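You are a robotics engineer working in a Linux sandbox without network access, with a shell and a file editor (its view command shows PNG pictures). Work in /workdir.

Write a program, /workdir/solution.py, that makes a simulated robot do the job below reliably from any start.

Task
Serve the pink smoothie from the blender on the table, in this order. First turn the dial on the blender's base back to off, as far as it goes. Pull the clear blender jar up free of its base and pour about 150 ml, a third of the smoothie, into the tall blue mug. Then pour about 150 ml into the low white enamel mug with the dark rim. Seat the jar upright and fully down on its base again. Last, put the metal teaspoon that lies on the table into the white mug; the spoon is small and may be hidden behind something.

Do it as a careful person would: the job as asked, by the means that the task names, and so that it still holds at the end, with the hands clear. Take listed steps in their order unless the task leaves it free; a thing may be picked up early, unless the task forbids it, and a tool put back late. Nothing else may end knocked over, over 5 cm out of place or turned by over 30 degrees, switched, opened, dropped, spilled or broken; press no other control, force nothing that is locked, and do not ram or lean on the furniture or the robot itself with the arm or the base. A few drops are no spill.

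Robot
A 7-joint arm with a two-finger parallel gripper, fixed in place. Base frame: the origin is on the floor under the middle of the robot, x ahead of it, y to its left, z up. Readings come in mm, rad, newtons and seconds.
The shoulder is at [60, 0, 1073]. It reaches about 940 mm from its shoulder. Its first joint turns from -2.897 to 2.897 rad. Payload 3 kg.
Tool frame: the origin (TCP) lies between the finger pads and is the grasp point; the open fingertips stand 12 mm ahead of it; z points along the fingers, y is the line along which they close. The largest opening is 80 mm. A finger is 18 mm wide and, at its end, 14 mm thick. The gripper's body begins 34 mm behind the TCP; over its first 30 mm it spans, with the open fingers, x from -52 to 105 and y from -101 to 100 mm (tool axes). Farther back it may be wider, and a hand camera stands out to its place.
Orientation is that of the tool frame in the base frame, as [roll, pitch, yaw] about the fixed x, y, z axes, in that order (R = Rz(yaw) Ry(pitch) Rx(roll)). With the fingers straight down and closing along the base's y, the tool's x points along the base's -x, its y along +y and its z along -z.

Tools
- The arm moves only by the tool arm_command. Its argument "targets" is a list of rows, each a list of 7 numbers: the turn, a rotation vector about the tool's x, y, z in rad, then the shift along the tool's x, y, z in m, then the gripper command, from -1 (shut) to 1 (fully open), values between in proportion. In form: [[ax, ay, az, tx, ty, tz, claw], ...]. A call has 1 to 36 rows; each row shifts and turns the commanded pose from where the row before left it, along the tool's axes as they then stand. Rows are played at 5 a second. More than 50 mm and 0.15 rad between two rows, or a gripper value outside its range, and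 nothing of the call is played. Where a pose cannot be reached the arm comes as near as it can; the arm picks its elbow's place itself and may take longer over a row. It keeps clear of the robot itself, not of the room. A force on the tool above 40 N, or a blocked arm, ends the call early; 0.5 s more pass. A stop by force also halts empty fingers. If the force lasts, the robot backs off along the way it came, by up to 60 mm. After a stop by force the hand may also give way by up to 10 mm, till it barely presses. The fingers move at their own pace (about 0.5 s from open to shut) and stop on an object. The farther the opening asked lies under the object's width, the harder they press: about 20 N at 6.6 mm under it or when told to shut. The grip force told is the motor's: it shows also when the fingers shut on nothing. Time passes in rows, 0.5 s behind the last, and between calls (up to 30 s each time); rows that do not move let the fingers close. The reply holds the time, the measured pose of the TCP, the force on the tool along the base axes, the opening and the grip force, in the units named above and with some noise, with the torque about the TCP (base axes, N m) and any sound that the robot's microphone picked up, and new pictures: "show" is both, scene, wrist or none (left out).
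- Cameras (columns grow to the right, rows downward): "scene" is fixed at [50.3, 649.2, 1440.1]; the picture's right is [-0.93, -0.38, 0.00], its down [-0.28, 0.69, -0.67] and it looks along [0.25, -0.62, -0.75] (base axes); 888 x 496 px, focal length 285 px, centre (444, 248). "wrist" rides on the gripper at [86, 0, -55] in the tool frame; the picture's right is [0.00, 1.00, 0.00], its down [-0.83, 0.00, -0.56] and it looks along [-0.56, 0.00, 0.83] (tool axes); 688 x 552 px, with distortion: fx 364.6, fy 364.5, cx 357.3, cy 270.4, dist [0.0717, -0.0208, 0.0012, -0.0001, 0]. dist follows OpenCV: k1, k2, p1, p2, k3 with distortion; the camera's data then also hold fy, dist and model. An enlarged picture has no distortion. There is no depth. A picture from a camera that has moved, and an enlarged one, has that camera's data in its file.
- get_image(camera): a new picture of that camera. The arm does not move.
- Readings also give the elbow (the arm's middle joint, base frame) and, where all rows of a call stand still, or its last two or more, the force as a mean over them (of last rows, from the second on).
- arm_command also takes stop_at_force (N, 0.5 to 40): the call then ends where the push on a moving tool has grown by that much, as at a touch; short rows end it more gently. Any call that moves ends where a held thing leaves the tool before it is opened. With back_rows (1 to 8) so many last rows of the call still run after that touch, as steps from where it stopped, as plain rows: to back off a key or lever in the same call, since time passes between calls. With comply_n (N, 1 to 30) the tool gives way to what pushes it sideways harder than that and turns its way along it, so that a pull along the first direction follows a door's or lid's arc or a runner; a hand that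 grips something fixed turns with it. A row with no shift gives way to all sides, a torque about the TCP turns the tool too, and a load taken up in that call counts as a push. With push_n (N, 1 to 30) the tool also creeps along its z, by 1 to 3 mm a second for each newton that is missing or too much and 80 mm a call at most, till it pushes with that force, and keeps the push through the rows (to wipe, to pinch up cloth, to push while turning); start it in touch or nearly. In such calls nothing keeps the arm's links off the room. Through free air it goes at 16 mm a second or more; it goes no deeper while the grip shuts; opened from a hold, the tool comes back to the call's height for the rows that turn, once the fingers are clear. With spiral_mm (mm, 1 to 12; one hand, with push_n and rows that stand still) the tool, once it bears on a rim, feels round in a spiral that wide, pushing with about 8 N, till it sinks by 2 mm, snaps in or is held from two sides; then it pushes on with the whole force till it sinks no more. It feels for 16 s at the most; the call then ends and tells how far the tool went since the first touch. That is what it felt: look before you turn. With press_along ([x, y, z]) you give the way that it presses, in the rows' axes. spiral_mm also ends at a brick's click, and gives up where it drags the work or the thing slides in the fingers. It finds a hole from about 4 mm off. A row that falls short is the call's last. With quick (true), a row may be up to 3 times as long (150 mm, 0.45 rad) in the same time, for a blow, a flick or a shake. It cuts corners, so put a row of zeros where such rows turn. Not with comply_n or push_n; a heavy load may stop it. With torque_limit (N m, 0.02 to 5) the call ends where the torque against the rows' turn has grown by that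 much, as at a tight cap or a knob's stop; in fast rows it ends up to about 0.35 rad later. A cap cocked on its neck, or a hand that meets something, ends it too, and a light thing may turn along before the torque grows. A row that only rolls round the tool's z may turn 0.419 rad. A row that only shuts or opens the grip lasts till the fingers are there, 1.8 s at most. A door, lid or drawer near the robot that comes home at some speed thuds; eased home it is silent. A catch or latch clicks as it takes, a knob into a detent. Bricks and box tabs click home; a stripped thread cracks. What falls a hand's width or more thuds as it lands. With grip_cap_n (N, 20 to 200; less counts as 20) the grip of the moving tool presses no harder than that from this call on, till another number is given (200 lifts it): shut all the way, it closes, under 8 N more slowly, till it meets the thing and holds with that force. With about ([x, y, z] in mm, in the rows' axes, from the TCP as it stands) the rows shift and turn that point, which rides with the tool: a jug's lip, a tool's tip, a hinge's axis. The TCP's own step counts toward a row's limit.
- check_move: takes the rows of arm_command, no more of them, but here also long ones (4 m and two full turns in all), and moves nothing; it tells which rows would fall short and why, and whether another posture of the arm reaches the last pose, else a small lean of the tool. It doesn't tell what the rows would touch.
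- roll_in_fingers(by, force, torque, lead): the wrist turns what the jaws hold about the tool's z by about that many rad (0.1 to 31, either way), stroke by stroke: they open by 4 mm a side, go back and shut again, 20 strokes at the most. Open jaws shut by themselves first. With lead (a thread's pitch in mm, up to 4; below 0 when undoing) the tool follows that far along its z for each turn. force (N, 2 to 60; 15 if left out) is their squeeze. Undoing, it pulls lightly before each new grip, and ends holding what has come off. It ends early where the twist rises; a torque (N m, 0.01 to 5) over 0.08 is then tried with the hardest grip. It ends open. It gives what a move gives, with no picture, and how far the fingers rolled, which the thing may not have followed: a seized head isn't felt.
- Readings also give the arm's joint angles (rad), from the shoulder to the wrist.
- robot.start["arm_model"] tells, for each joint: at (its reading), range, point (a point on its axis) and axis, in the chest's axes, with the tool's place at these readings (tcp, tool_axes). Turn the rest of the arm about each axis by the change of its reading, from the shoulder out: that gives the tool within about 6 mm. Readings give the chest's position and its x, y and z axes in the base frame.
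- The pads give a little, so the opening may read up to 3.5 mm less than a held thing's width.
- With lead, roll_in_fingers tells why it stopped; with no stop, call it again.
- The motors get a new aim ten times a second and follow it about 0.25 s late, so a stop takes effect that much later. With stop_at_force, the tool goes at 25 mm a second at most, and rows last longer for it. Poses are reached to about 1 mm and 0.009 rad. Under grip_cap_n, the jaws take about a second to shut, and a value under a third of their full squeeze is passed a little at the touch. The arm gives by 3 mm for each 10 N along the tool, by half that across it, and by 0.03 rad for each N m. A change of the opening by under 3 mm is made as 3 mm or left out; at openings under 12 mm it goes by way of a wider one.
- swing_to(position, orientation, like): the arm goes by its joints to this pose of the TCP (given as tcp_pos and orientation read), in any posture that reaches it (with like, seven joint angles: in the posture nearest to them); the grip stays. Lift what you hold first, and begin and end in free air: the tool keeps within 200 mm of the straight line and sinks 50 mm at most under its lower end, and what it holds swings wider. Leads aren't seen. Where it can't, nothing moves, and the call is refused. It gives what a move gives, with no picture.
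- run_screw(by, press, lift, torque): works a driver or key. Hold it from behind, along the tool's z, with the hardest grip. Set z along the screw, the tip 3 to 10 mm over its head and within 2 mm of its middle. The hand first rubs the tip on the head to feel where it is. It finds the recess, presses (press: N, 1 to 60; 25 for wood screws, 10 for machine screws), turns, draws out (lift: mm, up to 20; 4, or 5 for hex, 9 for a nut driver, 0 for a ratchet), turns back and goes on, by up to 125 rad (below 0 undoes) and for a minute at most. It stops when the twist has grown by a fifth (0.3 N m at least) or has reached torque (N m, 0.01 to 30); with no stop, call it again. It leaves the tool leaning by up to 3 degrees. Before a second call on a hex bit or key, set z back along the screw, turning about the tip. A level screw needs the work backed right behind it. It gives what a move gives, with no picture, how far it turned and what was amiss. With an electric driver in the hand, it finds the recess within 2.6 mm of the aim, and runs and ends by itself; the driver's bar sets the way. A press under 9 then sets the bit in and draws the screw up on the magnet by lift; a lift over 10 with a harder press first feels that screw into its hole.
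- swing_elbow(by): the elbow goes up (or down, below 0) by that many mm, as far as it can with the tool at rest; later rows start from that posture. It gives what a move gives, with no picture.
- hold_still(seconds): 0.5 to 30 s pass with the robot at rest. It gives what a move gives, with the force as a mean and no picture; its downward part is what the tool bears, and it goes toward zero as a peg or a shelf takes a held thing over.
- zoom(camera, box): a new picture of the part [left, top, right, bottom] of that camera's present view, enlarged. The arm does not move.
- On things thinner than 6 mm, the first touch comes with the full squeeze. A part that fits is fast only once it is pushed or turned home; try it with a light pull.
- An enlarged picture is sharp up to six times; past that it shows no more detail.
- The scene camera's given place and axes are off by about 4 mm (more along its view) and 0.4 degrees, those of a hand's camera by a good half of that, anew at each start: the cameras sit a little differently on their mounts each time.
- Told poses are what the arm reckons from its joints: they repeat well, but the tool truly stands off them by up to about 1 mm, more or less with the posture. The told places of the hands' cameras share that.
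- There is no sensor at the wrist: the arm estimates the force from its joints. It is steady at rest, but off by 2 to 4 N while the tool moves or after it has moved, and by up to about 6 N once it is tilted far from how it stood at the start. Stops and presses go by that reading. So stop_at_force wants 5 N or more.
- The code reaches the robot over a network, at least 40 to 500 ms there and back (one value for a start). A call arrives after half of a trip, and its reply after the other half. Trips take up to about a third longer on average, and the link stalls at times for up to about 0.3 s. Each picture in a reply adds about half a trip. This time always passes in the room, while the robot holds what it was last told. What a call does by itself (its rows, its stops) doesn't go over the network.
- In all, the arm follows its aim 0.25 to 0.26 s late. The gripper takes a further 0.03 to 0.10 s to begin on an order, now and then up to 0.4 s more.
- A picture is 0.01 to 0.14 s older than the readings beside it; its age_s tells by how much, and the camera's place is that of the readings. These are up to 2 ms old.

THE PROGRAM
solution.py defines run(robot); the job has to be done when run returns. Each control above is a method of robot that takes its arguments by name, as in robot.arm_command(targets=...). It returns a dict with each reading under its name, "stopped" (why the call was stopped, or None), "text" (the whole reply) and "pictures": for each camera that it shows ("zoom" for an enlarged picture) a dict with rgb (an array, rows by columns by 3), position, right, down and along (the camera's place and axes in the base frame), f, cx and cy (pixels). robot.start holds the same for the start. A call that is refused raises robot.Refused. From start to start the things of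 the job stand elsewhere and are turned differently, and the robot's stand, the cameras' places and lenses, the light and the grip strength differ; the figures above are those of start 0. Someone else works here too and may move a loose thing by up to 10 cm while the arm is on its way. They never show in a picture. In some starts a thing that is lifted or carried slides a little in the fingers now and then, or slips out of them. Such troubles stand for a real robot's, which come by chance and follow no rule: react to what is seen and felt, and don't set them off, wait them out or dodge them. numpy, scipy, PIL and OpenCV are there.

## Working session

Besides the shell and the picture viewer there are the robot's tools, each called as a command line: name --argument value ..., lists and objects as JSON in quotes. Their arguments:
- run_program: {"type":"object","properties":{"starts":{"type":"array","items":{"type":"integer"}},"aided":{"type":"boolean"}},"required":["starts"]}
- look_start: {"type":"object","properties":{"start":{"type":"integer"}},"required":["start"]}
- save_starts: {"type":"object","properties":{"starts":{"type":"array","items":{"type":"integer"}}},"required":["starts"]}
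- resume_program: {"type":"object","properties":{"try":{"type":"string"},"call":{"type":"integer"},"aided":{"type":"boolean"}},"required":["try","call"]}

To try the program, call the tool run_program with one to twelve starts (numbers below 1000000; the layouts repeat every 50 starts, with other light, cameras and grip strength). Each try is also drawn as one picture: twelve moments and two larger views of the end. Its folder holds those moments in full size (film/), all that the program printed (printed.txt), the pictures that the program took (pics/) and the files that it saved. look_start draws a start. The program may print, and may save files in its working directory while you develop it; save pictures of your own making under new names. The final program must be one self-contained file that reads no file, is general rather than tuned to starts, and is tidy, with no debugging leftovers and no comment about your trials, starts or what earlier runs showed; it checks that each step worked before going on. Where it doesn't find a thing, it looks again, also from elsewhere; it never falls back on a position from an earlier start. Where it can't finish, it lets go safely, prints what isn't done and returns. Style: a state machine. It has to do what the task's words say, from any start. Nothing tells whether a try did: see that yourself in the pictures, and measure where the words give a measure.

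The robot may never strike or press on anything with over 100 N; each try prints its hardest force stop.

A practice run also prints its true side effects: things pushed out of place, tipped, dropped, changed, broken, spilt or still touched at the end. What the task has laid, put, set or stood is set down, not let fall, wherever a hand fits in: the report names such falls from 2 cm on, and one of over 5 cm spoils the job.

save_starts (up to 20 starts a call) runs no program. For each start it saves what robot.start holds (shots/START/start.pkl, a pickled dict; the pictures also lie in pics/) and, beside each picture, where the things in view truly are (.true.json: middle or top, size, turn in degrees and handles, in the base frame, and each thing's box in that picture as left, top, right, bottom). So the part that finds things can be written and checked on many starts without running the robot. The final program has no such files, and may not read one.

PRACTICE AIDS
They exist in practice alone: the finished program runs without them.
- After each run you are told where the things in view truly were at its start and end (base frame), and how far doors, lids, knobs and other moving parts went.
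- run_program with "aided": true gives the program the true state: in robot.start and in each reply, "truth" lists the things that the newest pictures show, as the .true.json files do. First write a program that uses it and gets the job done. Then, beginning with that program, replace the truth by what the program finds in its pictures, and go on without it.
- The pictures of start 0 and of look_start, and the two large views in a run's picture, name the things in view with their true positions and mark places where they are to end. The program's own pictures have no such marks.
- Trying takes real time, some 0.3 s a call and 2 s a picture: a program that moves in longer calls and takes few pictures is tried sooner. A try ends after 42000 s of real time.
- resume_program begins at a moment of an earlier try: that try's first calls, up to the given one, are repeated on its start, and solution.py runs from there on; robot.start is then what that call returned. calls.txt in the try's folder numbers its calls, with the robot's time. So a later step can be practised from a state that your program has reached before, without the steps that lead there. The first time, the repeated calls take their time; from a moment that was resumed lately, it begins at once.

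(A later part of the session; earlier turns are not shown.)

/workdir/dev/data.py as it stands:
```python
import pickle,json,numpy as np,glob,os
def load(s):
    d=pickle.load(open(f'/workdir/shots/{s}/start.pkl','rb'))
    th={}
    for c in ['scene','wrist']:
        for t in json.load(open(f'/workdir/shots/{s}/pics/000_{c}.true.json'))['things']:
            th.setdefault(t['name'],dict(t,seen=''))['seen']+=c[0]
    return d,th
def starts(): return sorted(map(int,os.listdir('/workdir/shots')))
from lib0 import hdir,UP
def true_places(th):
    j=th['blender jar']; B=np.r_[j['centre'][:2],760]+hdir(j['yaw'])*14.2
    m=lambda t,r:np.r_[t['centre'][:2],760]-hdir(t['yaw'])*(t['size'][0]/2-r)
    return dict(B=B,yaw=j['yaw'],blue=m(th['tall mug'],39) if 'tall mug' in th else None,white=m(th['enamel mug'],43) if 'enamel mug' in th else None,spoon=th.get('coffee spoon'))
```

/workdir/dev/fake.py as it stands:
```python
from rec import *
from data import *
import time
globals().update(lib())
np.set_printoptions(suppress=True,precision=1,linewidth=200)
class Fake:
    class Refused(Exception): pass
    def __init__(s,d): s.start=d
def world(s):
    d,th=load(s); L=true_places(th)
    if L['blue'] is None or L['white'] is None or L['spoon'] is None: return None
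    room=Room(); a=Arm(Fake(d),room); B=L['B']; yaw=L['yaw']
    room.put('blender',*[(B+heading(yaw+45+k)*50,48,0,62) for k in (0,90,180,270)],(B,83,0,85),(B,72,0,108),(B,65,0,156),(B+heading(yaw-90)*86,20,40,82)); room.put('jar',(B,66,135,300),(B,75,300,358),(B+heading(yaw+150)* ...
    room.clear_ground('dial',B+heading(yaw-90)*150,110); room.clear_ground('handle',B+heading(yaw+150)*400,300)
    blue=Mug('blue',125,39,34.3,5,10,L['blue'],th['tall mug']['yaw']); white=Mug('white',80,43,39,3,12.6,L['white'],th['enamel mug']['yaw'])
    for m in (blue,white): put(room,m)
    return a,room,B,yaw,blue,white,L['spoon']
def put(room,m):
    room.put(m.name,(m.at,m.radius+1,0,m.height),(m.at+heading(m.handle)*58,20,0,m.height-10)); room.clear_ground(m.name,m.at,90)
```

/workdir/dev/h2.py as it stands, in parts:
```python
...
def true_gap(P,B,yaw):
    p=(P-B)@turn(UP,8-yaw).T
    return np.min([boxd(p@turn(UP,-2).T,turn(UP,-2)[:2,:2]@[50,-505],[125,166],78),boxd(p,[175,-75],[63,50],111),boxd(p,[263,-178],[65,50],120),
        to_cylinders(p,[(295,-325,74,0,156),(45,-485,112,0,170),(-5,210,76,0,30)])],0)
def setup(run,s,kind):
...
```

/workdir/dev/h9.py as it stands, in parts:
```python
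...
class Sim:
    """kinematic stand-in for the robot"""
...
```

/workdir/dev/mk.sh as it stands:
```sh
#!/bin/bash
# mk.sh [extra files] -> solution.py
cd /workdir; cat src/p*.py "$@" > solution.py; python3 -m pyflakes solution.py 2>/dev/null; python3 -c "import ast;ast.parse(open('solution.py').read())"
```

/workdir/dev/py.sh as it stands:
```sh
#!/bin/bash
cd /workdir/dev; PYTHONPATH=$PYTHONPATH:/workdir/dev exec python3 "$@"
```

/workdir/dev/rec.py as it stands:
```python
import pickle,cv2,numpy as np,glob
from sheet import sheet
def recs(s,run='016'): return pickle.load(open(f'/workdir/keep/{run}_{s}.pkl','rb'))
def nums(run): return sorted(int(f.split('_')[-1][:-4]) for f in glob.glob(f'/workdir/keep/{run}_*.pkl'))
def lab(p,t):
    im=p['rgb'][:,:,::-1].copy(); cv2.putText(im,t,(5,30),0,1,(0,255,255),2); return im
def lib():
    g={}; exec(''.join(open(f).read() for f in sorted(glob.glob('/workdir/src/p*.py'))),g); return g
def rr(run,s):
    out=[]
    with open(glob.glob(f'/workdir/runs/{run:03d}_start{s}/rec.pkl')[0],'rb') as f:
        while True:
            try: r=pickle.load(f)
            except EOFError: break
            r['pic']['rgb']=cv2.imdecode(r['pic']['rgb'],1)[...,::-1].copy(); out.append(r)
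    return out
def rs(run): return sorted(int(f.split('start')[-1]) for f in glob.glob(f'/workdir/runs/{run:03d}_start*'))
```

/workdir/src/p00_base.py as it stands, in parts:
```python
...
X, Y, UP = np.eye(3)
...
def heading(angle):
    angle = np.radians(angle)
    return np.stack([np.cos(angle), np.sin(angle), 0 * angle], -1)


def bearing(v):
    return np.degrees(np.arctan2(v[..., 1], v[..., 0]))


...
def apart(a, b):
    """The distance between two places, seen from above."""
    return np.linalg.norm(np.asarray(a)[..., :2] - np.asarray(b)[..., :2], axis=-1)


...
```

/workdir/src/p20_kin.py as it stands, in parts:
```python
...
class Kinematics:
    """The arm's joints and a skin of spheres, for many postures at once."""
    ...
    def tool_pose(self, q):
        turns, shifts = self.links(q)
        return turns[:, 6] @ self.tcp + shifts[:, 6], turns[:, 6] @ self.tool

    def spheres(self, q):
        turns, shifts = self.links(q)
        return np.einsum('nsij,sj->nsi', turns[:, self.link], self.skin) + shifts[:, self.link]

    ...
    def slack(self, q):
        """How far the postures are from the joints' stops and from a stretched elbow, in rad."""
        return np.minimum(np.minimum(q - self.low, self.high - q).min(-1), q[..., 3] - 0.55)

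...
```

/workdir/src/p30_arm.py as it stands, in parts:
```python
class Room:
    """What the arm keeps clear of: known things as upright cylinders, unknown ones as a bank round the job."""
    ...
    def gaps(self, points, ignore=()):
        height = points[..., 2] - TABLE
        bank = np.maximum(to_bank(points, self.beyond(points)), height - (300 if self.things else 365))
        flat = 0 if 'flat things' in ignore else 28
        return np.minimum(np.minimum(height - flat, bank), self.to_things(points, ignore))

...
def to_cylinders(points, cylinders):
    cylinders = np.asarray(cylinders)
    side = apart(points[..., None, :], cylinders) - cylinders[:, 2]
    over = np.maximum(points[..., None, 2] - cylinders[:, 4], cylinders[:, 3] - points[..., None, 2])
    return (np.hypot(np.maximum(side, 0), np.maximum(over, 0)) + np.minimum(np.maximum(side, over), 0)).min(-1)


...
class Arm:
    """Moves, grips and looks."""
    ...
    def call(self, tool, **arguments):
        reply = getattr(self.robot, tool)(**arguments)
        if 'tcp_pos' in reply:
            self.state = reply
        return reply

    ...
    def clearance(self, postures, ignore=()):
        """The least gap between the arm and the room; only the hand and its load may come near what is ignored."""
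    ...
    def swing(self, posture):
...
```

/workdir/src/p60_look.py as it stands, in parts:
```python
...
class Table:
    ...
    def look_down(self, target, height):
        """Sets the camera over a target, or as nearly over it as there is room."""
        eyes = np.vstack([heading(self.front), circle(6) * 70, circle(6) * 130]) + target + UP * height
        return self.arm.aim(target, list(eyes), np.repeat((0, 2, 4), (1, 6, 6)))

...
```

```bash
cd /workdir; cat > dev/h21.py <<'E'
from h2 import *
a,room,B,yaw,t,rec=setup(31,4005,'spoon')
q=np.array([[-0.702, 1.162, 1.569, 1.948, -1.358, 1.089, -2.655]])
print(a.kin.low,a.kin.high,a.kin.tool_pose(q), a.clearance(q))
S=a.kin.spheres(q)[0]; r=a.kin.radii
for k,(p,rr_,l) in enumerate(zip(S,r,a.kin.link)):
    print(k,l,p.round(),rr_,'room',(room.gaps(p[None])-rr_).round(),'true',(true_gap(p[None],B,yaw)-rr_).round(),'mast',(to_cylinders(p[None],Room.MAST)-rr_).round())
R=rr(31,4005)
for x in R:
    if x['n']>=113: print(x['n'],x['pose'][0].round(),x['pose'][1][:,2].round(2))
E
dev/py.sh h21.py 2>&1 | grep -v Gimbal; ls runs/033_start4005/film
```

```text
[-2.9 -1.7 -2.9  0.1 -2.9 -0.6 -3.6] [2.9 1.7 2.9 3.  2.9 3.1 2.1] (array([[ 614.7,  343. , 1007.4]]), array([[[ 0.7,  0.7,  0.3],
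        [ 0.7, -0.7,  0.3],
        [ 0.4, -0. , -0.9]]])) [52.4]
0 2 [ 151.  -77. 1125.] 62.0 room [237.] true [293.] mast [-27.]
1 2 [ 200. -118. 1153.] 62.0 room [211.] true [288.] mast [42.]
2 2 [ 249. -160. 1180.] 62.0 room [185.] true [293.] mast [112.]
3 3 [ 351. -138. 1148.] 60.0 room [115.] true [212.] mast [179.]
4 3 [ 335. -124. 1198.] 60.0 room [167.] true [254.] mast [170.]
5 3 [ 318. -110. 1249.] 60.0 room [218.] true [300.] mast [174.]
6 4 [ 437.  -69. 1216.] 62.0 room [142.] true [229.] mast [251.]
7 4 [ 461.   -4. 1206.] 60.0 room [145.] true [216.] mast [267.]
8 4 [ 436.   57. 1191.] 52.0 room [179.] true [209.] mast [252.]
9 4 [ 421.  115. 1178.] 42.0 room [210.] true [206.] mast [257.]
10 4 [ 428.  164. 1169.] 44.0 room [214.] true [197.] mast [278.]
11 4 [ 467.  235. 1159.] 56.0 room [189.] true [184.] mast [331.]
12 4 [ 507.  221. 1166.] 56.0 room [172.] true [185.] mast [360.]
13 5 [ 544.  208. 1173.] 54.0 room [151.] true [191.] mast [391.]
14 5 [ 566.  294. 1185.] 54.0 room [149.] true [227.] mast [451.]
15 5 [ 551.  279. 1241.] 54.0 room [183.] true [273.] mast [441.]
16 6 [ 541.  388. 1061.] 23.0 room [72.] true [180.] mast [510.]
17 6 [ 556.  373. 1061.] 23.0 room [91.] true [179.] mast [512.]
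18 6 [ 571.  358. 1061.] 23.0 room [110.] true [181.] mast [516.]
19 6 [ 585.  343. 1061.] 23.0 room [125.] true [184.] mast [520.]
20 6 [ 600.  328. 1061.] 23.0 room [110.] true [177.] mast [524.]
21 6 [ 615.  314. 1061.] 23.0 room [96.] true [163.] mast [529.]
22 6 [ 630.  299. 1060.] 23.0 room [81.] true [151.] mast [535.]
23 6 [ 645.  284. 1060.] 23.0 room [67.] true [141.] mast [542.]
24 6 [ 659.  269. 1060.] 23.0 room [52.] true [133.] mast [549.]
25 6 [ 538.  377. 1086.] 28.0 room [77.] true [201.] mast [496.]
26 6 [ 557.  358. 1086.] 28.0 room [100.] true [201.] mast [499.]
27 6 [ 575.  340. 1086.] 28.0 room [124.] true [199.] mast [504.]
28 6 [ 593.  321. 1086.] 28.0 room [125.] true [189.] mast [510.]
29 6 [ 612.  303. 1086.] 28.0 room [107.] true [178.] mast [516.]
30 6 [ 630.  285. 1086.] 28.0 room [89.] true [165.] mast [524.]
31 6 [ 648.  266. 1086.] 28.0 room [71.] true [155.] mast [533.]
32 6 [ 579.  307. 1138.] 52.0 room [133.] true [195.] mast [466.]
33 6 [ 534.  361. 1121.] 32.0 room [87.] true [234.] mast [479.]
34 6 [ 633.  262. 1121.] 32.0 room [101.] true [187.] mast [513.]
35 6 [ 572.  300. 1054.] 25.0 room [111.] true [151.] mast [483.]
36 6 [ 660.  388. 1104.] 22.0 room [117.] true [204.] mast [608.]
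37 6 [ 633.  361. 1108.] 12.0 room [145.] true [220.] mast [580.]
38 6 [ 599.  348. 1028.] 15.0 room [103.] true [158.] mast [541.]
39 6 [ 620.  327. 1028.] 15.0 room [82.] true [148.] mast [548.]
113 [ 227.  569. 1008.] [ 0.2 -0.2 -0.9]
114 [ 227.  569. 1008.] [ 0.2 -0.2 -0.9]
115 [ 227.  569. 1008.] [ 0.2 -0.2 -0.9]
116 [ 227.  569. 1008.] [ 0.2 -0.2 -0.9]
121 [ 224.  460. 1008.] [ 0.3  0.3 -0.9]
122 [ 224.  460. 1008.] [ 0.3  0.3 -0.9]
123 [ 224.  460. 1008.] [ 0.3  0.3 -0.9]
124 [ 224.  460. 1008.] [ 0.3  0.3 -0.9]
00_209s.png
01_209s.png
02_222s.png
03_222s.png
04_222s.png
05_222s.png
06_250s.png
07_250s.png
08_250s.png
09_250s.png
10_258s.png
11_258s.png
```

View /workdir/runs/033_start4005/film.png

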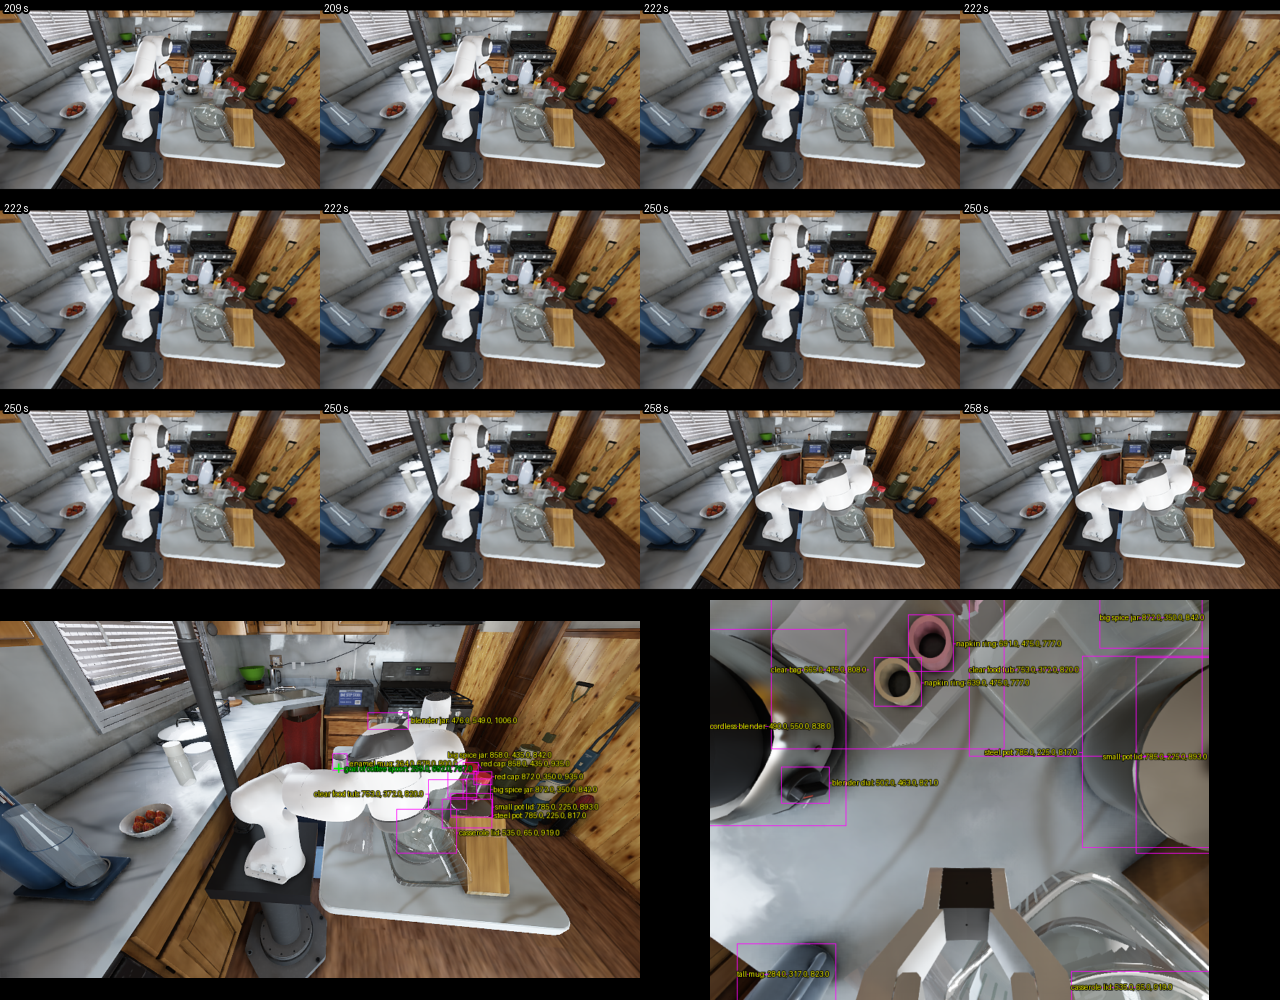

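```bash
cd /workdir; cat > dev/swings.py <<'E'
import pickle, time, os
def run(robot):
    room = Room(); a = Arm(robot, room); kin = a.kin; out = []; t0 = time.time()
    rng = np.random.default_rng(int(os.getcwd().split('start')[-1]))
    r = robot.hold_still(seconds=0.5); a.state = r
    while time.time() - t0 < 900 and len(out) < 150:
        here = a.joints
        goal = np.clip(here + rng.uniform(-1, 1, 7) * rng.uniform(0.3, 1.6), kin.low + 0.1, kin.high - 0.1)
        line = np.linspace(here, goal, 30); P, R = kin.tool_pose(line); S = kin.spheres(line)
        if kin.slack(goal) < 0.05 or R[:, 2, 2].max() > 0.45 or a.clearance(line).min() < 25 or P[-1, 2] < 1330 or P[:, 2].min() < 1200: continue
        if not -50 < bearing(P[-1]) < 100 or apart(P, UP).min() < 120: continue
        chord = np.linspace(P[0], P[-1], 30)
        dev = np.linalg.norm(P - chord, axis=1).max(); sink = min(P[0, 2], P[-1, 2]) - P[:, 2].min()
        if dev < 150 and sink < 40 and rng.random() < 0.75: continue
        c0 = a.state['clock']; p0 = time.process_time()
        c0 = a.call('hold_still', seconds=0.5)['clock']
        try: ok = a.swing(goal)
        except Trouble as e: ok = str(e)
        out.append(dict(here=here, goal=goal, got=a.joints, ok=ok, dt=a.state['clock'] - c0, dev=dev, sink=sink, text=a.state['text'], P=P, clear=a.clearance(line).min()))
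        pickle.dump(out, open('swings.pkl', 'wb'))
E
dev/mk.sh dev/swings.py
```

```text
(no output)
```

run_program --starts '[5,55,105,8]'

```text
start 5: the program ran to its end; ended at 1 s after 1 calls; force stops 0; side effects: none; picture: runs/034_start5/film.png
truly, at the start (base frame, mm): blender dial middle [502.0, 463.0, 821.0], turned to 60.0 degrees (shut 0.0, open 60.0); blender jar middle [476.0, 548.0, 1006.0], turned 8.0 degrees; tall mug middle [284.0, 317.0, 823.0], turned 4.0 degrees; enamel mug middle [264.0, 678.0, 800.0], turned -72.0 degrees; blender seat top [490.0, 550.0, 895.0], turned 8.0 degrees; coffee spoon middle [264.0, 528.0, 767.0], turned -48.0 degrees
truly, at the end (base frame, mm): blender dial middle [502.0, 463.0, 821.0], turned to 60.0 degrees (shut 0.0, open 60.0); blender jar middle [476.0, 548.0, 1006.0], turned 8.0 degrees; tall mug middle [284.0, 317.0, 823.0], turned 4.0 degrees; enamel mug middle [264.0, 678.0, 800.0], turned -72.0 degrees; blender seat top [490.0, 550.0, 895.0], turned 8.0 degrees; coffee spoon middle [264.0, 528.0, 767.0], turned -48.0 degrees
truly, parts that move: blender dial turns from 0 (shut) to 60 (open) degrees: 60 at the start, 60 to 60 on the way, 60 at the end

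start 55: the program ran to its end; ended at 1 s after 1 calls; force stops 0; side effects: none; picture: runs/034_start55/film.png
truly, at the start (base frame, mm): blender dial middle [502.0, 463.0, 821.0], turned to 60.0 degrees (shut 0.0, open 60.0); blender jar middle [476.0, 548.0, 1006.0], turned 8.0 degrees; tall mug middle [284.0, 317.0, 823.0], turned 4.0 degrees; enamel mug middle [264.0, 678.0, 800.0], turned -72.0 degrees; coffee spoon middle [264.0, 528.0, 767.0], turned -48.0 degrees; casserole lid middle [535.0, 65.0, 919.0], turned 0.0 degrees; glass casserole middle [535.0, 65.0, 828.0], turned 0.0 degrees; ribbed baking dish middle [540.0, 45.0, 799.0], turned 2.0 degrees; clear wrap middle [336.0, 150.0, 763.0], its own corners [[254.0, 50.0, 760.0], [387.0, 32.0, 761.0], [419.0, 249.0, 760.0], [284.0, 268.0, 762.0]], 97% lying open; slotted wooden block middle [732.0, 20.0, 852.0], turned -1.0 degrees
truly, at the end (base frame, mm): blender dial middle [502.0, 463.0, 821.0], turned to 60.0 degrees (shut 0.0, open 60.0); blender jar middle [476.0, 548.0, 1006.0], turned 8.0 degrees; tall mug middle [284.0, 317.0, 823.0], turned 4.0 degrees; enamel mug middle [264.0, 678.0, 800.0], turned -72.0 degrees; coffee spoon middle [264.0, 528.0, 767.0], turned -48.0 degrees; casserole lid middle [535.0, 65.0, 919.0], turned 0.0 degrees; glass casserole middle [535.0, 65.0, 828.0], turned 0.0 degrees; ribbed baking dish middle [540.0, 45.0, 799.0], turned 2.0 degrees; clear wrap middle [336.0, 150.0, 763.0], its own corners [[254.0, 50.0, 760.0], [387.0, 32.0, 761.0], [419.0, 249.0, 760.0], [284.0, 268.0, 762.0]], 97% lying open; slotted wooden block middle [732.0, 20.0, 852.0], turned -1.0 degrees
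truly, parts that move: blender dial turns from 0 (shut) to 60 (open) degrees: 60 at the start, 60 to 60 on the way, 60 at the end

start 105: the program ran to its end; ended at 378 s after 213 calls; force stops 0; side effects: none; picture: runs/034_start105/film.png
truly, at the start (base frame, mm): blender dial middle [502.0, 463.0, 821.0], turned to 60.0 degrees (shut 0.0, open 60.0); blender jar middle [476.0, 548.0, 1006.0], turned 8.0 degrees; tall mug middle [284.0, 317.0, 823.0], turned 4.0 degrees; enamel mug middle [264.0, 678.0, 800.0], turned -72.0 degrees; coffee spoon middle [264.0, 528.0, 767.0], turned -48.0 degrees; casserole lid middle [535.0, 65.0, 919.0], turned 0.0 degrees
truly, at the end (base frame, mm): blender dial middle [502.0, 463.0, 821.0], turned to 60.0 degrees (shut 0.0, open 60.0); blender jar middle [476.0, 548.0, 1006.0], turned 8.0 degrees; tall mug middle [284.0, 317.0, 823.0], turned 4.0 degrees; enamel mug middle [264.0, 678.0, 800.0], turned -72.0 degrees; coffee spoon middle [264.0, 528.0, 767.0], turned -48.0 degrees
truly, parts that move: blender dial turns from 0 (shut) to 60 (open) degrees: 60 at the start, 60 to 60 on the way, 60 at the end

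start 8: the program ran to its end; ended at 2 s after 1 calls; force stops 0; side effects: none; picture: runs/034_start8/film.png
truly, at the start (base frame, mm): blender dial middle [502.0, 363.0, 821.0], turned to 60.0 degrees (shut 0.0, open 60.0); blender jar middle [476.0, 448.0, 1006.0], turned 8.0 degrees; tall mug middle [294.0, 266.0, 823.0], turned 114.0 degrees; enamel mug middle [329.0, 714.0, 800.0], turned -97.0 degrees; coffee spoon middle [249.0, 436.0, 767.0], turned -68.0 degrees
truly, at the end (base frame, mm): blender dial middle [502.0, 363.0, 821.0], turned to 60.0 degrees (shut 0.0, open 60.0); blender jar middle [476.0, 448.0, 1006.0], turned 8.0 degrees; tall mug middle [294.0, 266.0, 823.0], turned 114.0 degrees; enamel mug middle [329.0, 714.0, 800.0], turned -97.0 degrees; coffee spoon middle [249.0, 436.0, 767.0], turned -68.0 degrees
truly, parts that move: blender dial turns from 0 (shut) to 60 (open) degrees: 60 at the start, 60 to 60 on the way, 60 at the end
```

```bash
cd /workdir; cat > dev/h22.py <<'E'
import pickle,numpy as np,glob
np.set_printoptions(suppress=True,precision=2,linewidth=200)
for f in glob.glob('/workdir/runs/034_start*/swings.pkl'):
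    O=pickle.load(open(f,'rb')); print(f,len(O)); print(O[0]['text'][:600])
    for o in sorted(O,key=lambda o:np.abs(o['goal']-o['here']).max()):
        d=np.abs(o['goal']-o['here']); L=np.linalg.norm(np.diff(o['P'],axis=0),axis=1).sum()
        print('dq %.2f (j%d) L%4.0f dt %.1f dev %3.0f sink %3.0f clear %3.0f qerr %.2f'%(d.max(),d.argmax(),L,o['dt'],o['dev'],o['sink'],o['clear'],np.abs(o['got']-o['goal']).max()), '' if o['ok'] is True else o['ok'])
E
dev/py.sh h22.py
```

```text
/workdir/runs/034_start105/swings.pkl 106
clock: 4.7
tcp_pos: [332.0, -121.9, 1556.0]
orientation: [2.117, 0.045, 2.218]
wrist_force: [-0.7, 1.7, -2.8]
ft_torque: [0.0, 0.19, -0.33]
grip_width: 80.1
finger_force: 0.0
joint angles: [0.243, -0.895, -0.45, 1.77, 0.333, 1.436, 0.792]
elbow: [-126.2, -82.9, 1329.1]
chest position: [-0.1, -0.1, 1073.0]
chest axes: [[1.0, -0.0002, -0.0001], [0.0002, 1.0, 0.0], [0.0001, 0.0, 1.0]]
dq 0.20 (j0) L 101 dt 2.1 dev   4 sink   0 clear 112 qerr 0.04 
dq 0.21 (j0) L 116 dt 1.5 dev   3 sink   0 clear 180 qerr 0.01 
dq 0.21 (j2) L  98 dt 1.9 dev   4 sink   0 clear 173 qerr 0.33 
dq 0.27 (j1) L 170 dt 1.5 dev   8 sink   0 clear 138 qerr 0.10 
dq 0.28 (j0) L 315 dt 1.6 dev  22 sink   0 clear  67 qerr 0.12 
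dq 0.28 (j0) L 255 dt 2.3 dev  20 sink   0 clear  48 qerr 0.01 
dq 0.29 (j0) L 124 dt 1.5 dev  11 sink   0 clear  63 qerr 0.01 
dq 0.29 (j4) L  78 dt 1.5 dev   4 sink   0 clear 155 qerr 0.03 
dq 0.29 (j0) L 231 dt 1.5 dev  12 sink   0 clear 126 qerr 0.07 
dq 0.30 (j2) L  80 dt 1.5 dev   2 sink   0 clear  90 qerr 0.01 
dq 0.30 (j2) L 139 dt 1.6 dev   8 sink   0 clear 111 qerr 0.03 
dq 0.30 (j4) L 129 dt 1.6 dev   4 sink   0 clear  46 qerr 0.02 
dq 0.32 (j2) L 215 dt 0.0 dev  14 sink   0 clear  90 qerr 0.32 False
dq 0.32 (j2) L 144 dt 1.7 dev  10 sink   0 clear 134 qerr 0.34 
dq 0.33 (j0) L 361 dt 1.6 dev  36 sink   0 clear 100 qerr 0.01 
dq 0.34 (j4) L 203 dt 1.5 dev   9 sink   0 clear 147 qerr 0.00 
dq 0.34 (j4) L  81 dt 1.6 dev   3 sink   0 clear 139 qerr 0.07 
dq 0.34 (j5) L 190 dt 1.7 dev   9 sink   0 clear  25 qerr 0.01 
dq 0.34 (j0) L  85 dt 1.6 dev   5 sink   0 clear 138 qerr 0.17 
dq 0.38 (j2) L 332 dt 1.7 dev  33 sink   0 clear 158 qerr 0.01 
dq 0.38 (j3) L 243 dt 2.4 dev  16 sink   0 clear 120 qerr 0.07 
dq 0.38 (j1) L 170 dt 1.6 dev  12 sink   0 clear 109 qerr 0.05 
dq 0.38 (j0) L 105 dt 1.7 dev   5 sink   0 clear  66 qerr 0.02 
dq 0.39 (j5) L 556 dt 2.4 dev  75 sink   0 clear  52 qerr 0.53 
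dq 0.40 (j2) L 106 dt 1.9 dev  12 sink   0 clear 123 qerr 0.02 
dq 0.41 (j0) L 353 dt 1.9 dev  27 sink   0 clear 138 qerr 0.05 
dq 0.41 (j2) L 248 dt 1.6 dev  33 sink   0 clear 109 qerr 0.02 
dq 0.42 (j5) L 225 dt 1.6 dev  15 sink   0 clear  98 qerr 0.00 
dq 0.42 (j0) L 251 dt 1.8 dev  19 sink   0 clear 120 qerr 0.05 
dq 0.42 (j3) L  80 dt 1.7 dev   7 sink   0 clear 133 qerr 0.05 
dq 0.43 (j1) L 222 dt 1.8 dev  23 sink   0 clear  86 qerr 0.01 
dq 0.44 (j3) L 517 dt 1.8 dev  45 sink   0 clear 130 qerr 0.02 
dq 0.44 (j4) L 174 dt 1.6 dev  10 sink   1 clear  39 qerr 0.04 
dq 0.44 (j6) L 114 dt 1.6 dev  11 sink   0 clear 117 qerr 0.04 
dq 0.44 (j0) L 170 dt 2.5 dev  19 sink   0 clear  77 qerr 0.05 
dq 0.44 (j2) L 426 dt 1.8 dev  38 sink   0 clear 153 qerr 0.06 
dq 0.46 (j6) L 152 dt 1.7 dev  15 sink   0 clear  60 qerr 0.00 
dq 0.47 (j3) L 465 dt 1.9 dev  76 sink  14 clear 141 qerr 0.06 
dq 0.49 (j2) L 401 dt 1.7 dev  33 sink   0 clear 143 qerr 0.07 
dq 0.50 (j6) L 154 dt 1.8 dev  16 sink   0 clear  67 qerr 0.02 
dq 0.51 (j2) L 521 dt 1.9 dev  72 sink   0 clear  60 qerr 0.02 
dq 0.52 (j5) L 263 dt 1.8 dev  24 sink   0 clear 137 qerr 0.11 
dq 0.53 (j0) L 369 dt 1.9 dev  47 sink   0 clear 107 qerr 0.04 
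dq 0.53 (j0) L 309 dt 2.7 dev  33 sink   0 clear 171 qerr 0.02 
dq 0.55 (j5) L 362 dt 1.8 dev  37 sink   0 clear  41 qerr 0.07 
dq 0.55 (j4) L 183 dt 1.8 dev   7 sink   0 clear  55 qerr 0.01 
dq 0.55 (j2) L 332 dt 2.1 dev  51 sink   0 clear 132 qerr 0.09 
dq 0.56 (j1) L 633 dt 2.0 dev  60 sink   0 clear  69 qerr 0.13 
dq 0.57 (j1) L 213 dt 0.0 dev  21 sink   0 clear  54 qerr 0.57 False
dq 0.57 (j4) L  81 dt 1.8 dev  12 sink   0 clear 140 qerr 0.40 
dq 0.57 (j6) L 162 dt 2.6 dev  26 sink   0 clear 143 qerr 0.10 
dq 0.57 (j4) L 211 dt 1.8 dev  16 sink   0 clear  67 qerr 0.00 
dq 0.59 (j5) L 247 dt 1.9 dev  40 sink   0 clear  91 qerr 0.12 
dq 0.59 (j1) L 490 dt 2.0 dev  57 sink   0 clear 111 qerr 0.06 
dq 0.62 (j6) L 334 dt 2.1 dev  42 sink   0 clear  86 qerr 0.06 
dq 0.65 (j5) L 404 dt 2.1 dev  47 sink   9 clear  77 qerr 0.37 
dq 0.65 (j5) L 254 dt 2.0 dev  36 sink   0 clear  45 qerr 0.06 
dq 0.68 (j6) L 381 dt 2.8 dev  43 sink   0 clear 115 qerr 0.02 
dq 0.68 (j5) L 178 dt 2.2 dev  24 sink   0 clear 134 qerr 0.08 
dq 0.69 (j1) L 583 dt 0.0 dev  67 sink   0 clear 102 qerr 0.69 False
dq 0.69 (j0) L 566 dt 2.3 dev 107 sink   0 clear 157 qerr 0.04 
dq 0.70 (j5) L 284 dt 2.1 dev  58 sink   0 clear 102 qerr 0.06 
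dq 0.73 (j0) L 160 dt 2.4 dev  28 sink   0 clear 105 qerr 0.12 
dq 0.73 (j5) L 368 dt 2.4 dev  40 sink   0 clear  66 qerr 0.03 
dq 0.75 (j0) L 260 dt 3.1 dev  34 sink   0 clear  55 qerr 0.01 
dq 0.76 (j0) L 426 dt 3.0 dev  44 sink   0 clear 107 qerr 0.03 
dq 0.77 (j4) L 371 dt 2.1 dev  36 sink   0 clear 133 qerr 0.06 
dq 0.77 (j1) L 759 dt 2.3 dev 150 sink   0 clear 131 qerr 0.10 
dq 0.79 (j2) L1164 dt 2.7 dev 250 sink   0 clear  44 qerr 0.07 
dq 0.80 (j5) L 287 dt 2.1 dev  14 sink   0 clear 158 qerr 0.02 
dq 0.80 (j4) L 119 dt 2.1 dev  22 sink   0 clear  84 qerr 0.06 
dq 0.84 (j2) L 485 dt 2.8 dev  57 sink   0 clear  73 qerr 0.02 
dq 0.85 (j0) L 512 dt 3.5 dev  61 sink   0 clear 130 qerr 1.18 
dq 0.85 (j6) L 237 dt 2.2 dev  30 sink   0 clear  59 qerr 0.08 
dq 0.86 (j6) L 179 dt 2.2 dev  24 sink   0 clear  55 qerr 0.03 
dq 0.87 (j1) L 416 dt 3.2 dev  65 sink   0 clear  76 qerr 0.02 
dq 0.87 (j4) L 312 dt 2.4 dev  31 sink   0 clear  64 qerr 0.00 
dq 0.94 (j1) L 367 dt 2.5 dev  44 sink   0 clear 136 qerr 0.01 
dq 0.96 (j1) L 243 dt 2.5 dev  54 sink  24 clear 131 qerr 0.08 
dq 0.97 (j2) L 866 dt 3.3 dev 164 sink   0 clear 120 qerr 0.02 
dq 0.98 (j1) L 714 dt 3.3 dev 215 sink   1 clear  87 qerr 0.00 
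dq 0.98 (j5) L 827 dt 3.3 dev 189 sink  48 clear  77 qerr 0.97 
dq 0.99 (j6) L 431 dt 2.6 dev  72 sink   0 clear  41 qerr 0.02 
dq 1.01 (j0) L 577 dt 0.0 dev 116 sink   0 clear  48 qerr 1.01 False
dq 1.01 (j4) L 314 dt 2.4 dev  39 sink   0 clear  54 qerr 0.04 
dq 1.02 (j4) L 670 dt 2.8 dev 175 sink  78 clear 159 qerr 0.08 
dq 1.07 (j5) L 748 dt 7.4 dev 122 sink   0 clear  44 qerr 3.13 
dq 1.08 (j6) L 231 dt 2.5 dev  58 sink   0 clear 132 qerr 0.02 
dq 1.12 (j0) L 271 dt 2.9 dev  25 sink   0 clear 123 qerr 0.15 
dq 1.12 (j5) L 482 dt 2.7 dev 147 sink  64 clear 101 qerr 0.05 
dq 1.14 (j0) L 872 dt 3.0 dev 243 sink   0 clear 130 qerr 0.09 
dq 1.17 (j6) L1011 dt 2.7 dev 187 sink   0 clear 154 qerr 0.03 
dq 1.19 (j0) L 159 dt 0.0 dev  30 sink   0 clear  90 qerr 1.19 False
dq 1.20 (j3) L 525 dt 3.7 dev 104 sink   0 clear  65 qerr 0.19 
dq 1.24 (j2) L 836 dt 3.9 dev 215 sink   3 clear  66 qerr 0.01 
dq 1.25 (j2) L 232 dt 3.1 dev  42 sink   0 clear 135 qerr 0.09 
dq 1.25 (j5) L 411 dt 4.0 dev 144 sink  49 clear 140 qerr 0.56 
dq 1.26 (j6) L 674 dt 0.0 dev  93 sink   0 clear  74 qerr 1.25 False
dq 1.26 (j4) L 216 dt 2.8 dev  39 sink   0 clear 108 qerr 0.05 
dq 1.26 (j2) L 213 dt 0.0 dev  61 sink   1 clear  35 qerr 1.26 False
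dq 1.27 (j0) L 444 dt 3.9 dev 154 sink   0 clear 137 qerr 0.04 
dq 1.27 (j6) L 753 dt 3.6 dev 191 sink   0 clear 137 qerr 0.07 
dq 1.31 (j6) L 621 dt 3.0 dev 158 sink   0 clear 105 qerr 0.07 
dq 1.35 (j6) L 674 dt 2.9 dev 167 sink   0 clear  34 qerr 0.02 
dq 1.42 (j0) L 384 dt 0.0 dev 164 sink   0 clear 136 qerr 1.42 False
dq 1.56 (j0) L 201 dt 3.6 dev  28 sink   0 clear  86 qerr 0.18 
```

```bash
cd /workdir; cat > dev/h23.py <<'E'
from fake import *
np.set_printoptions(suppress=True,precision=2,linewidth=200)
d,th=load(5); kin=Kinematics(d)
O=pickle.load(open('/workdir/runs/034_start105/swings.pkl','rb'))
print(kin.low,kin.high)
for o in O:
    e=np.abs(o['got']-o['goal']).max()
    if e>0.25:
        line=np.linspace(o['here'],o['goal'],30); P,R=kin.tool_pose(line)
        print(o['ok'],'e %.2f dt %.1f dev %.0f sink %.0f'%(e,o['dt'],o['dev'],o['sink']),'P',P[0].round(),P[-1].round(),'zz',R[[0,-1],2,2],R[:,2,2].max().round(2),'elbow z',kin.spheres(line)[[0,-1],4,2].round())
        print('   here',o['here'],'\n   goal',o['goal'],'\n   got ',o['got'] if o['ok'] else '')
ok=[o for o in O if np.abs(o['got']-o['goal']).max()<0.25]
print('ok zz',np.sort([kin.tool_pose(o['goal'][None])[1][0,2,2] for o in ok]))
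print('ok q',np.min([o['goal'] for o in ok],0),np.max([o['goal'] for o in ok],0))
E
dev/py.sh h23.py
```

```text
[-2.86 -1.73 -2.86  0.1  -2.86 -0.58 -3.65] [2.86 1.73 2.86 3.04 2.86 3.12 2.08]
True e 0.53 dt 2.4 dev 75 sink 0 P [ 176.  327. 1365.] [ 584.   -8. 1372.] zz [0.08 0.04] 0.16 elbow z [1221. 1096.]
   here [ 1.89 -1.29 -0.73  2.65 -1.9   0.01  1.07] 
   goal [ 1.57 -1.63 -1.05  2.27 -1.55  0.41  0.71] 
   got  [ 1.35 -1.24 -1.14  2.33 -1.01  0.02  0.44]
False e 0.57 dt 0.0 dev 21 sink 0 P [ 201.  439. 1411.] [ 228.  238. 1366.] zz [-0.39 -0.51] -0.39 elbow z [1357. 1228.]
   here [ 1.51 -0.76 -0.21  2.4  -0.07  0.33 -1.48] 
   goal [ 0.98 -1.33 -0.03  2.67  0.05  0.76 -1.06] 
   got  
True e 0.97 dt 3.3 dev 189 sink 48 P [ 620.  457. 1489.] [ -19.  744. 1342.] zz [-0.25 -0.01] -0.01 elbow z [1362. 1220.]
   here [ 0.05  0.29  0.97  1.22 -1.38  0.98 -1.64] 
   goal [ 0.53  1.1   1.62  1.67 -0.85  0.   -1.03] 
   got  [ 0.51  0.94  1.66  1.75  0.12 -0.06 -1.84]
True e 0.56 dt 4.0 dev 144 sink 49 P [ 217.  791. 1554.] [ 132.  548. 1466.] zz [0.3  0.24] 0.3 elbow z [1269. 1257.]
   here [ 1.08  0.74  0.87  0.62  0.74  0.19 -0.86] 
   goal [ 0.11  1.01  1.8   1.45  0.76  1.44 -0.81] 
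   got  [ 0.13  0.52  1.3   1.41  1.32  1.8  -0.98]
True e 0.40 dt 1.8 dev 12 sink 0 P [ 384.   49. 1843.] [ 326.   95. 1867.] zz [0.16 0.44] 0.44 elbow z [1388. 1385.]
   here [-0.74  0.02  0.25  0.65  1.87  1.6  -2.21] 
   goal [-0.2   0.04  0.02  0.78  2.44  1.73 -2.54] 
   got  [-0.57  0.04  0.42  0.78  2.4   1.72 -2.55]
False e 0.32 dt 0.0 dev 14 sink 0 P [ 196.   36. 1612.] [ 336.  167. 1519.] zz [-0.22  0.31] 0.31 elbow z [1399. 1388.]
   here [ 0.14 -0.26 -0.25  1.51  2.29  3.02 -2.69] 
   goal [ 0.21  0.01  0.07  1.75  2.37  2.96 -2.89] 
   got  
False e 1.19 dt 0.0 dev 30 sink 0 P [ 196.   37. 1611.] [ 321.   38. 1533.] zz [-0.22  0.33] 0.33 elbow z [1399. 1390.]
   here [ 0.14 -0.26 -0.25  1.51  2.29  3.02 -2.69] 
   goal [ 1.34 -0.28 -0.96  1.97  2.76  3.02 -3.31] 
   got  
True e 1.18 dt 3.5 dev 61 sink 0 P [ 521.  -16. 1688.] [ 440. -485. 1559.] zz [-0.45  0.11] 0.11 elbow z [1360. 1267.]
   here [ 1.2   0.62 -2.25  0.77  0.45  1.55  0.54] 
   goal [ 0.35  1.03 -2.05  1.42 -0.14  0.77  0.44] 
   got  [ 0.54  0.3  -1.43  1.33 -1.32  1.2   0.89]
False e 1.25 dt 0.0 dev 93 sink 0 P [ 498.  304. 1491.] [  26.  716. 1358.] zz [-0.7  -0.36] -0.36 elbow z [1371. 1275.]
   here [ 1.64  0.43 -1.91  1.17  1.37  2.04  0.72] 
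   goal [ 1.76  0.74 -0.97  0.83  1.86  1.94  1.98] 
   got  
True e 0.33 dt 1.9 dev 4 sink 0 P [ 399.  -92. 1422.] [ 427.  -16. 1367.] zz [-0.37 -0.11] -0.11 elbow z [1340. 1331.]
   here [ 0.78  0.76 -2.33  1.79  1.75  2.94  1.02] 
   goal [ 0.97  0.76 -2.11  1.94  1.8   3.02  1.17] 
   got  [ 1.29  0.46 -2.19  1.93  1.5   2.73  1.12]
True e 3.13 dt 7.4 dev 122 sink 0 P [ 320. -249. 1477.] [ 155.  408. 1332.] zz [-0.9  -0.46] -0.46 elbow z [1343. 1131.]
   here [ 1.25  0.81 -2.67  1.67  0.52  1.75  1.06] 
   goal [ 1.56  1.63 -2.76  0.92 -0.14  2.81  1.25] 
   got  [ 1.11  0.48  0.31  0.83  0.16  2.93 -1.88]
False e 1.26 dt 0.0 dev 61 sink 1 P [ -17.  382. 1334.] [  43.  263. 1465.] zz [-0.41 -0.62] -0.4 elbow z [1344. 1338.]
   here [ 1.38  0.37  0.68  1.07 -0.28  2.92 -1.62] 
   goal [ 0.64  0.68  1.94  1.04  0.42  3.02 -1.15] 
   got  
True e 0.34 dt 1.7 dev 10 sink 0 P [ 230. -174. 1669.] [ 292. -162. 1541.] zz [-0.07  0.01] 0.01 elbow z [1391. 1388.]
   here [ 0.41 -0.04 -0.67  1.21 -2.41  2.71 -3.55] 
   goal [ 0.72  0.01 -0.99  1.5  -2.09  3.01 -3.27] 
   got  [ 0.39  0.01 -0.65  1.5  -2.11  3.01 -3.27]
False e 0.69 dt 0.0 dev 67 sink 0 P [ 260. -275. 1752.] [ 606.  126. 1554.] zz [-0.33  0.27] 0.27 elbow z [1393. 1359.]
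   here [ 1.01 -0.38 -0.52  0.91 -1.96  2.03 -3.53] 
   goal [ 1.3   0.3  -0.9   1.26 -1.64  1.81 -3.55] 
   got  
False e 1.42 dt 0.0 dev 164 sink 0 P [ 371. -421. 1426.] [ 407. -330. 1440.] zz [-0.83 -0.14] -0.14 elbow z [1359. 1319.]
   here [ 1.67 -0.35 -1.93  0.93 -1.04  2.26 -3.09] 
   goal [ 0.25  0.56 -1.05  1.06 -1.05  2.32 -3.16] 
   got  
True e 0.37 dt 2.1 dev 47 sink 9 P [ 587.   32. 1347.] [ 543. -354. 1343.] zz [-0.61  0.08] 0.08 elbow z [1364. 1302.]
   here [ 1.41  0.34 -1.29  1.36 -0.59  1.88 -3.03] 
   goal [ 0.89  0.78 -1.64  1.73 -0.9   1.23 -3.47] 
   got  [ 0.81  0.41 -1.3   1.7  -1.26  1.52 -3.35]
False e 1.01 dt 0.0 dev 116 sink 0 P [ 184.  284. 1554.] [ 266. -183. 1342.] zz [-0.6  -0.21] -0.21 elbow z [1343. 1116.]
   here [ 1.15 -0.85 -0.08  1.87  0.3   1.28 -3.27] 
   goal [ 0.14 -1.63 -0.74  2.6   0.14  1.04 -3.55] 
   got  
ok zz [-0.9  -0.86 -0.85 -0.84 -0.83 -0.81 -0.75 -0.7  -0.69 -0.65 -0.64 -0.61 -0.61 -0.58 -0.57 -0.56 -0.52 -0.47 -0.45 -0.44 -0.44 -0.42 -0.41 -0.39 -0.39 -0.38 -0.36 -0.36 -0.36 -0.33 -0.27 -0.27 -0.25
 -0.25 -0.24 -0.24 -0.24 -0.23 -0.23 -0.22 -0.22 -0.2  -0.19 -0.19 -0.17 -0.16 -0.13 -0.11 -0.09 -0.08 -0.07 -0.07 -0.07 -0.03 -0.02 -0.02  0.    0.    0.    0.04  0.05  0.06  0.06  0.06  0.07  0.07
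  0.08  0.08  0.12  0.15  0.15  0.16  0.16  0.17  0.17  0.2   0.22  0.23  0.24  0.27  0.27  0.28  0.29  0.31  0.33  0.33  0.34  0.38  0.43]
ok q [-0.69 -1.44 -2.76  0.6  -2.54 -0.48 -3.55] [2.76 0.91 1.77 2.7  2.76 3.02 1.27]
```

```bash
cd /workdir; cat > dev/h24.py <<'E'
from h2 import *
from h9 import Sim
a,room,B,yaw,t,rec=setup(31,4005,'spoon'); a.robot=sim=Sim(a); rng=np.random.default_rng(0); L=[]
sw=a.swing
def swing(q):
    P=a.kin.tool_pose(np.linspace(a.joints,q,30))[0]; c=np.linspace(P[0],P[-1],200)
    dev=np.linalg.norm(P[:,None]-c,axis=2).min(1).max(); sink=P[[0,-1],2].min()-P[:,2].min()
    L.append((dev,sink,np.abs(q-a.joints).max(),a.kin.slack(q))); return sw(q)
a.swing=swing
for k in range(80):
    t.look_down(B+heading(rng.uniform(130,330))*rng.uniform(150,330),330)
L=np.array(L); print(len(L),'dev',np.sort(L[:,0])[-12:],'\nsink',np.sort(L[:,1])[-12:],'\nslack',np.sort(L[:,3])[:8]*10)
E
dev/py.sh h24.py 2>&1 | grep -v Gimbal
```

```text
121 dev [ 74.7  76.4  76.8  79.3  89.1  90.4  92.3 104.4 112.2 138.7 159.3 219.7] 
sink [ 1.5  1.7  2.1  2.7  3.1  3.5  4.4  4.4  4.6  5.3  6.7 40.1] 
slack [1.1 2.8 3.2 3.5 3.8 3.8 3.9 4.2]
```

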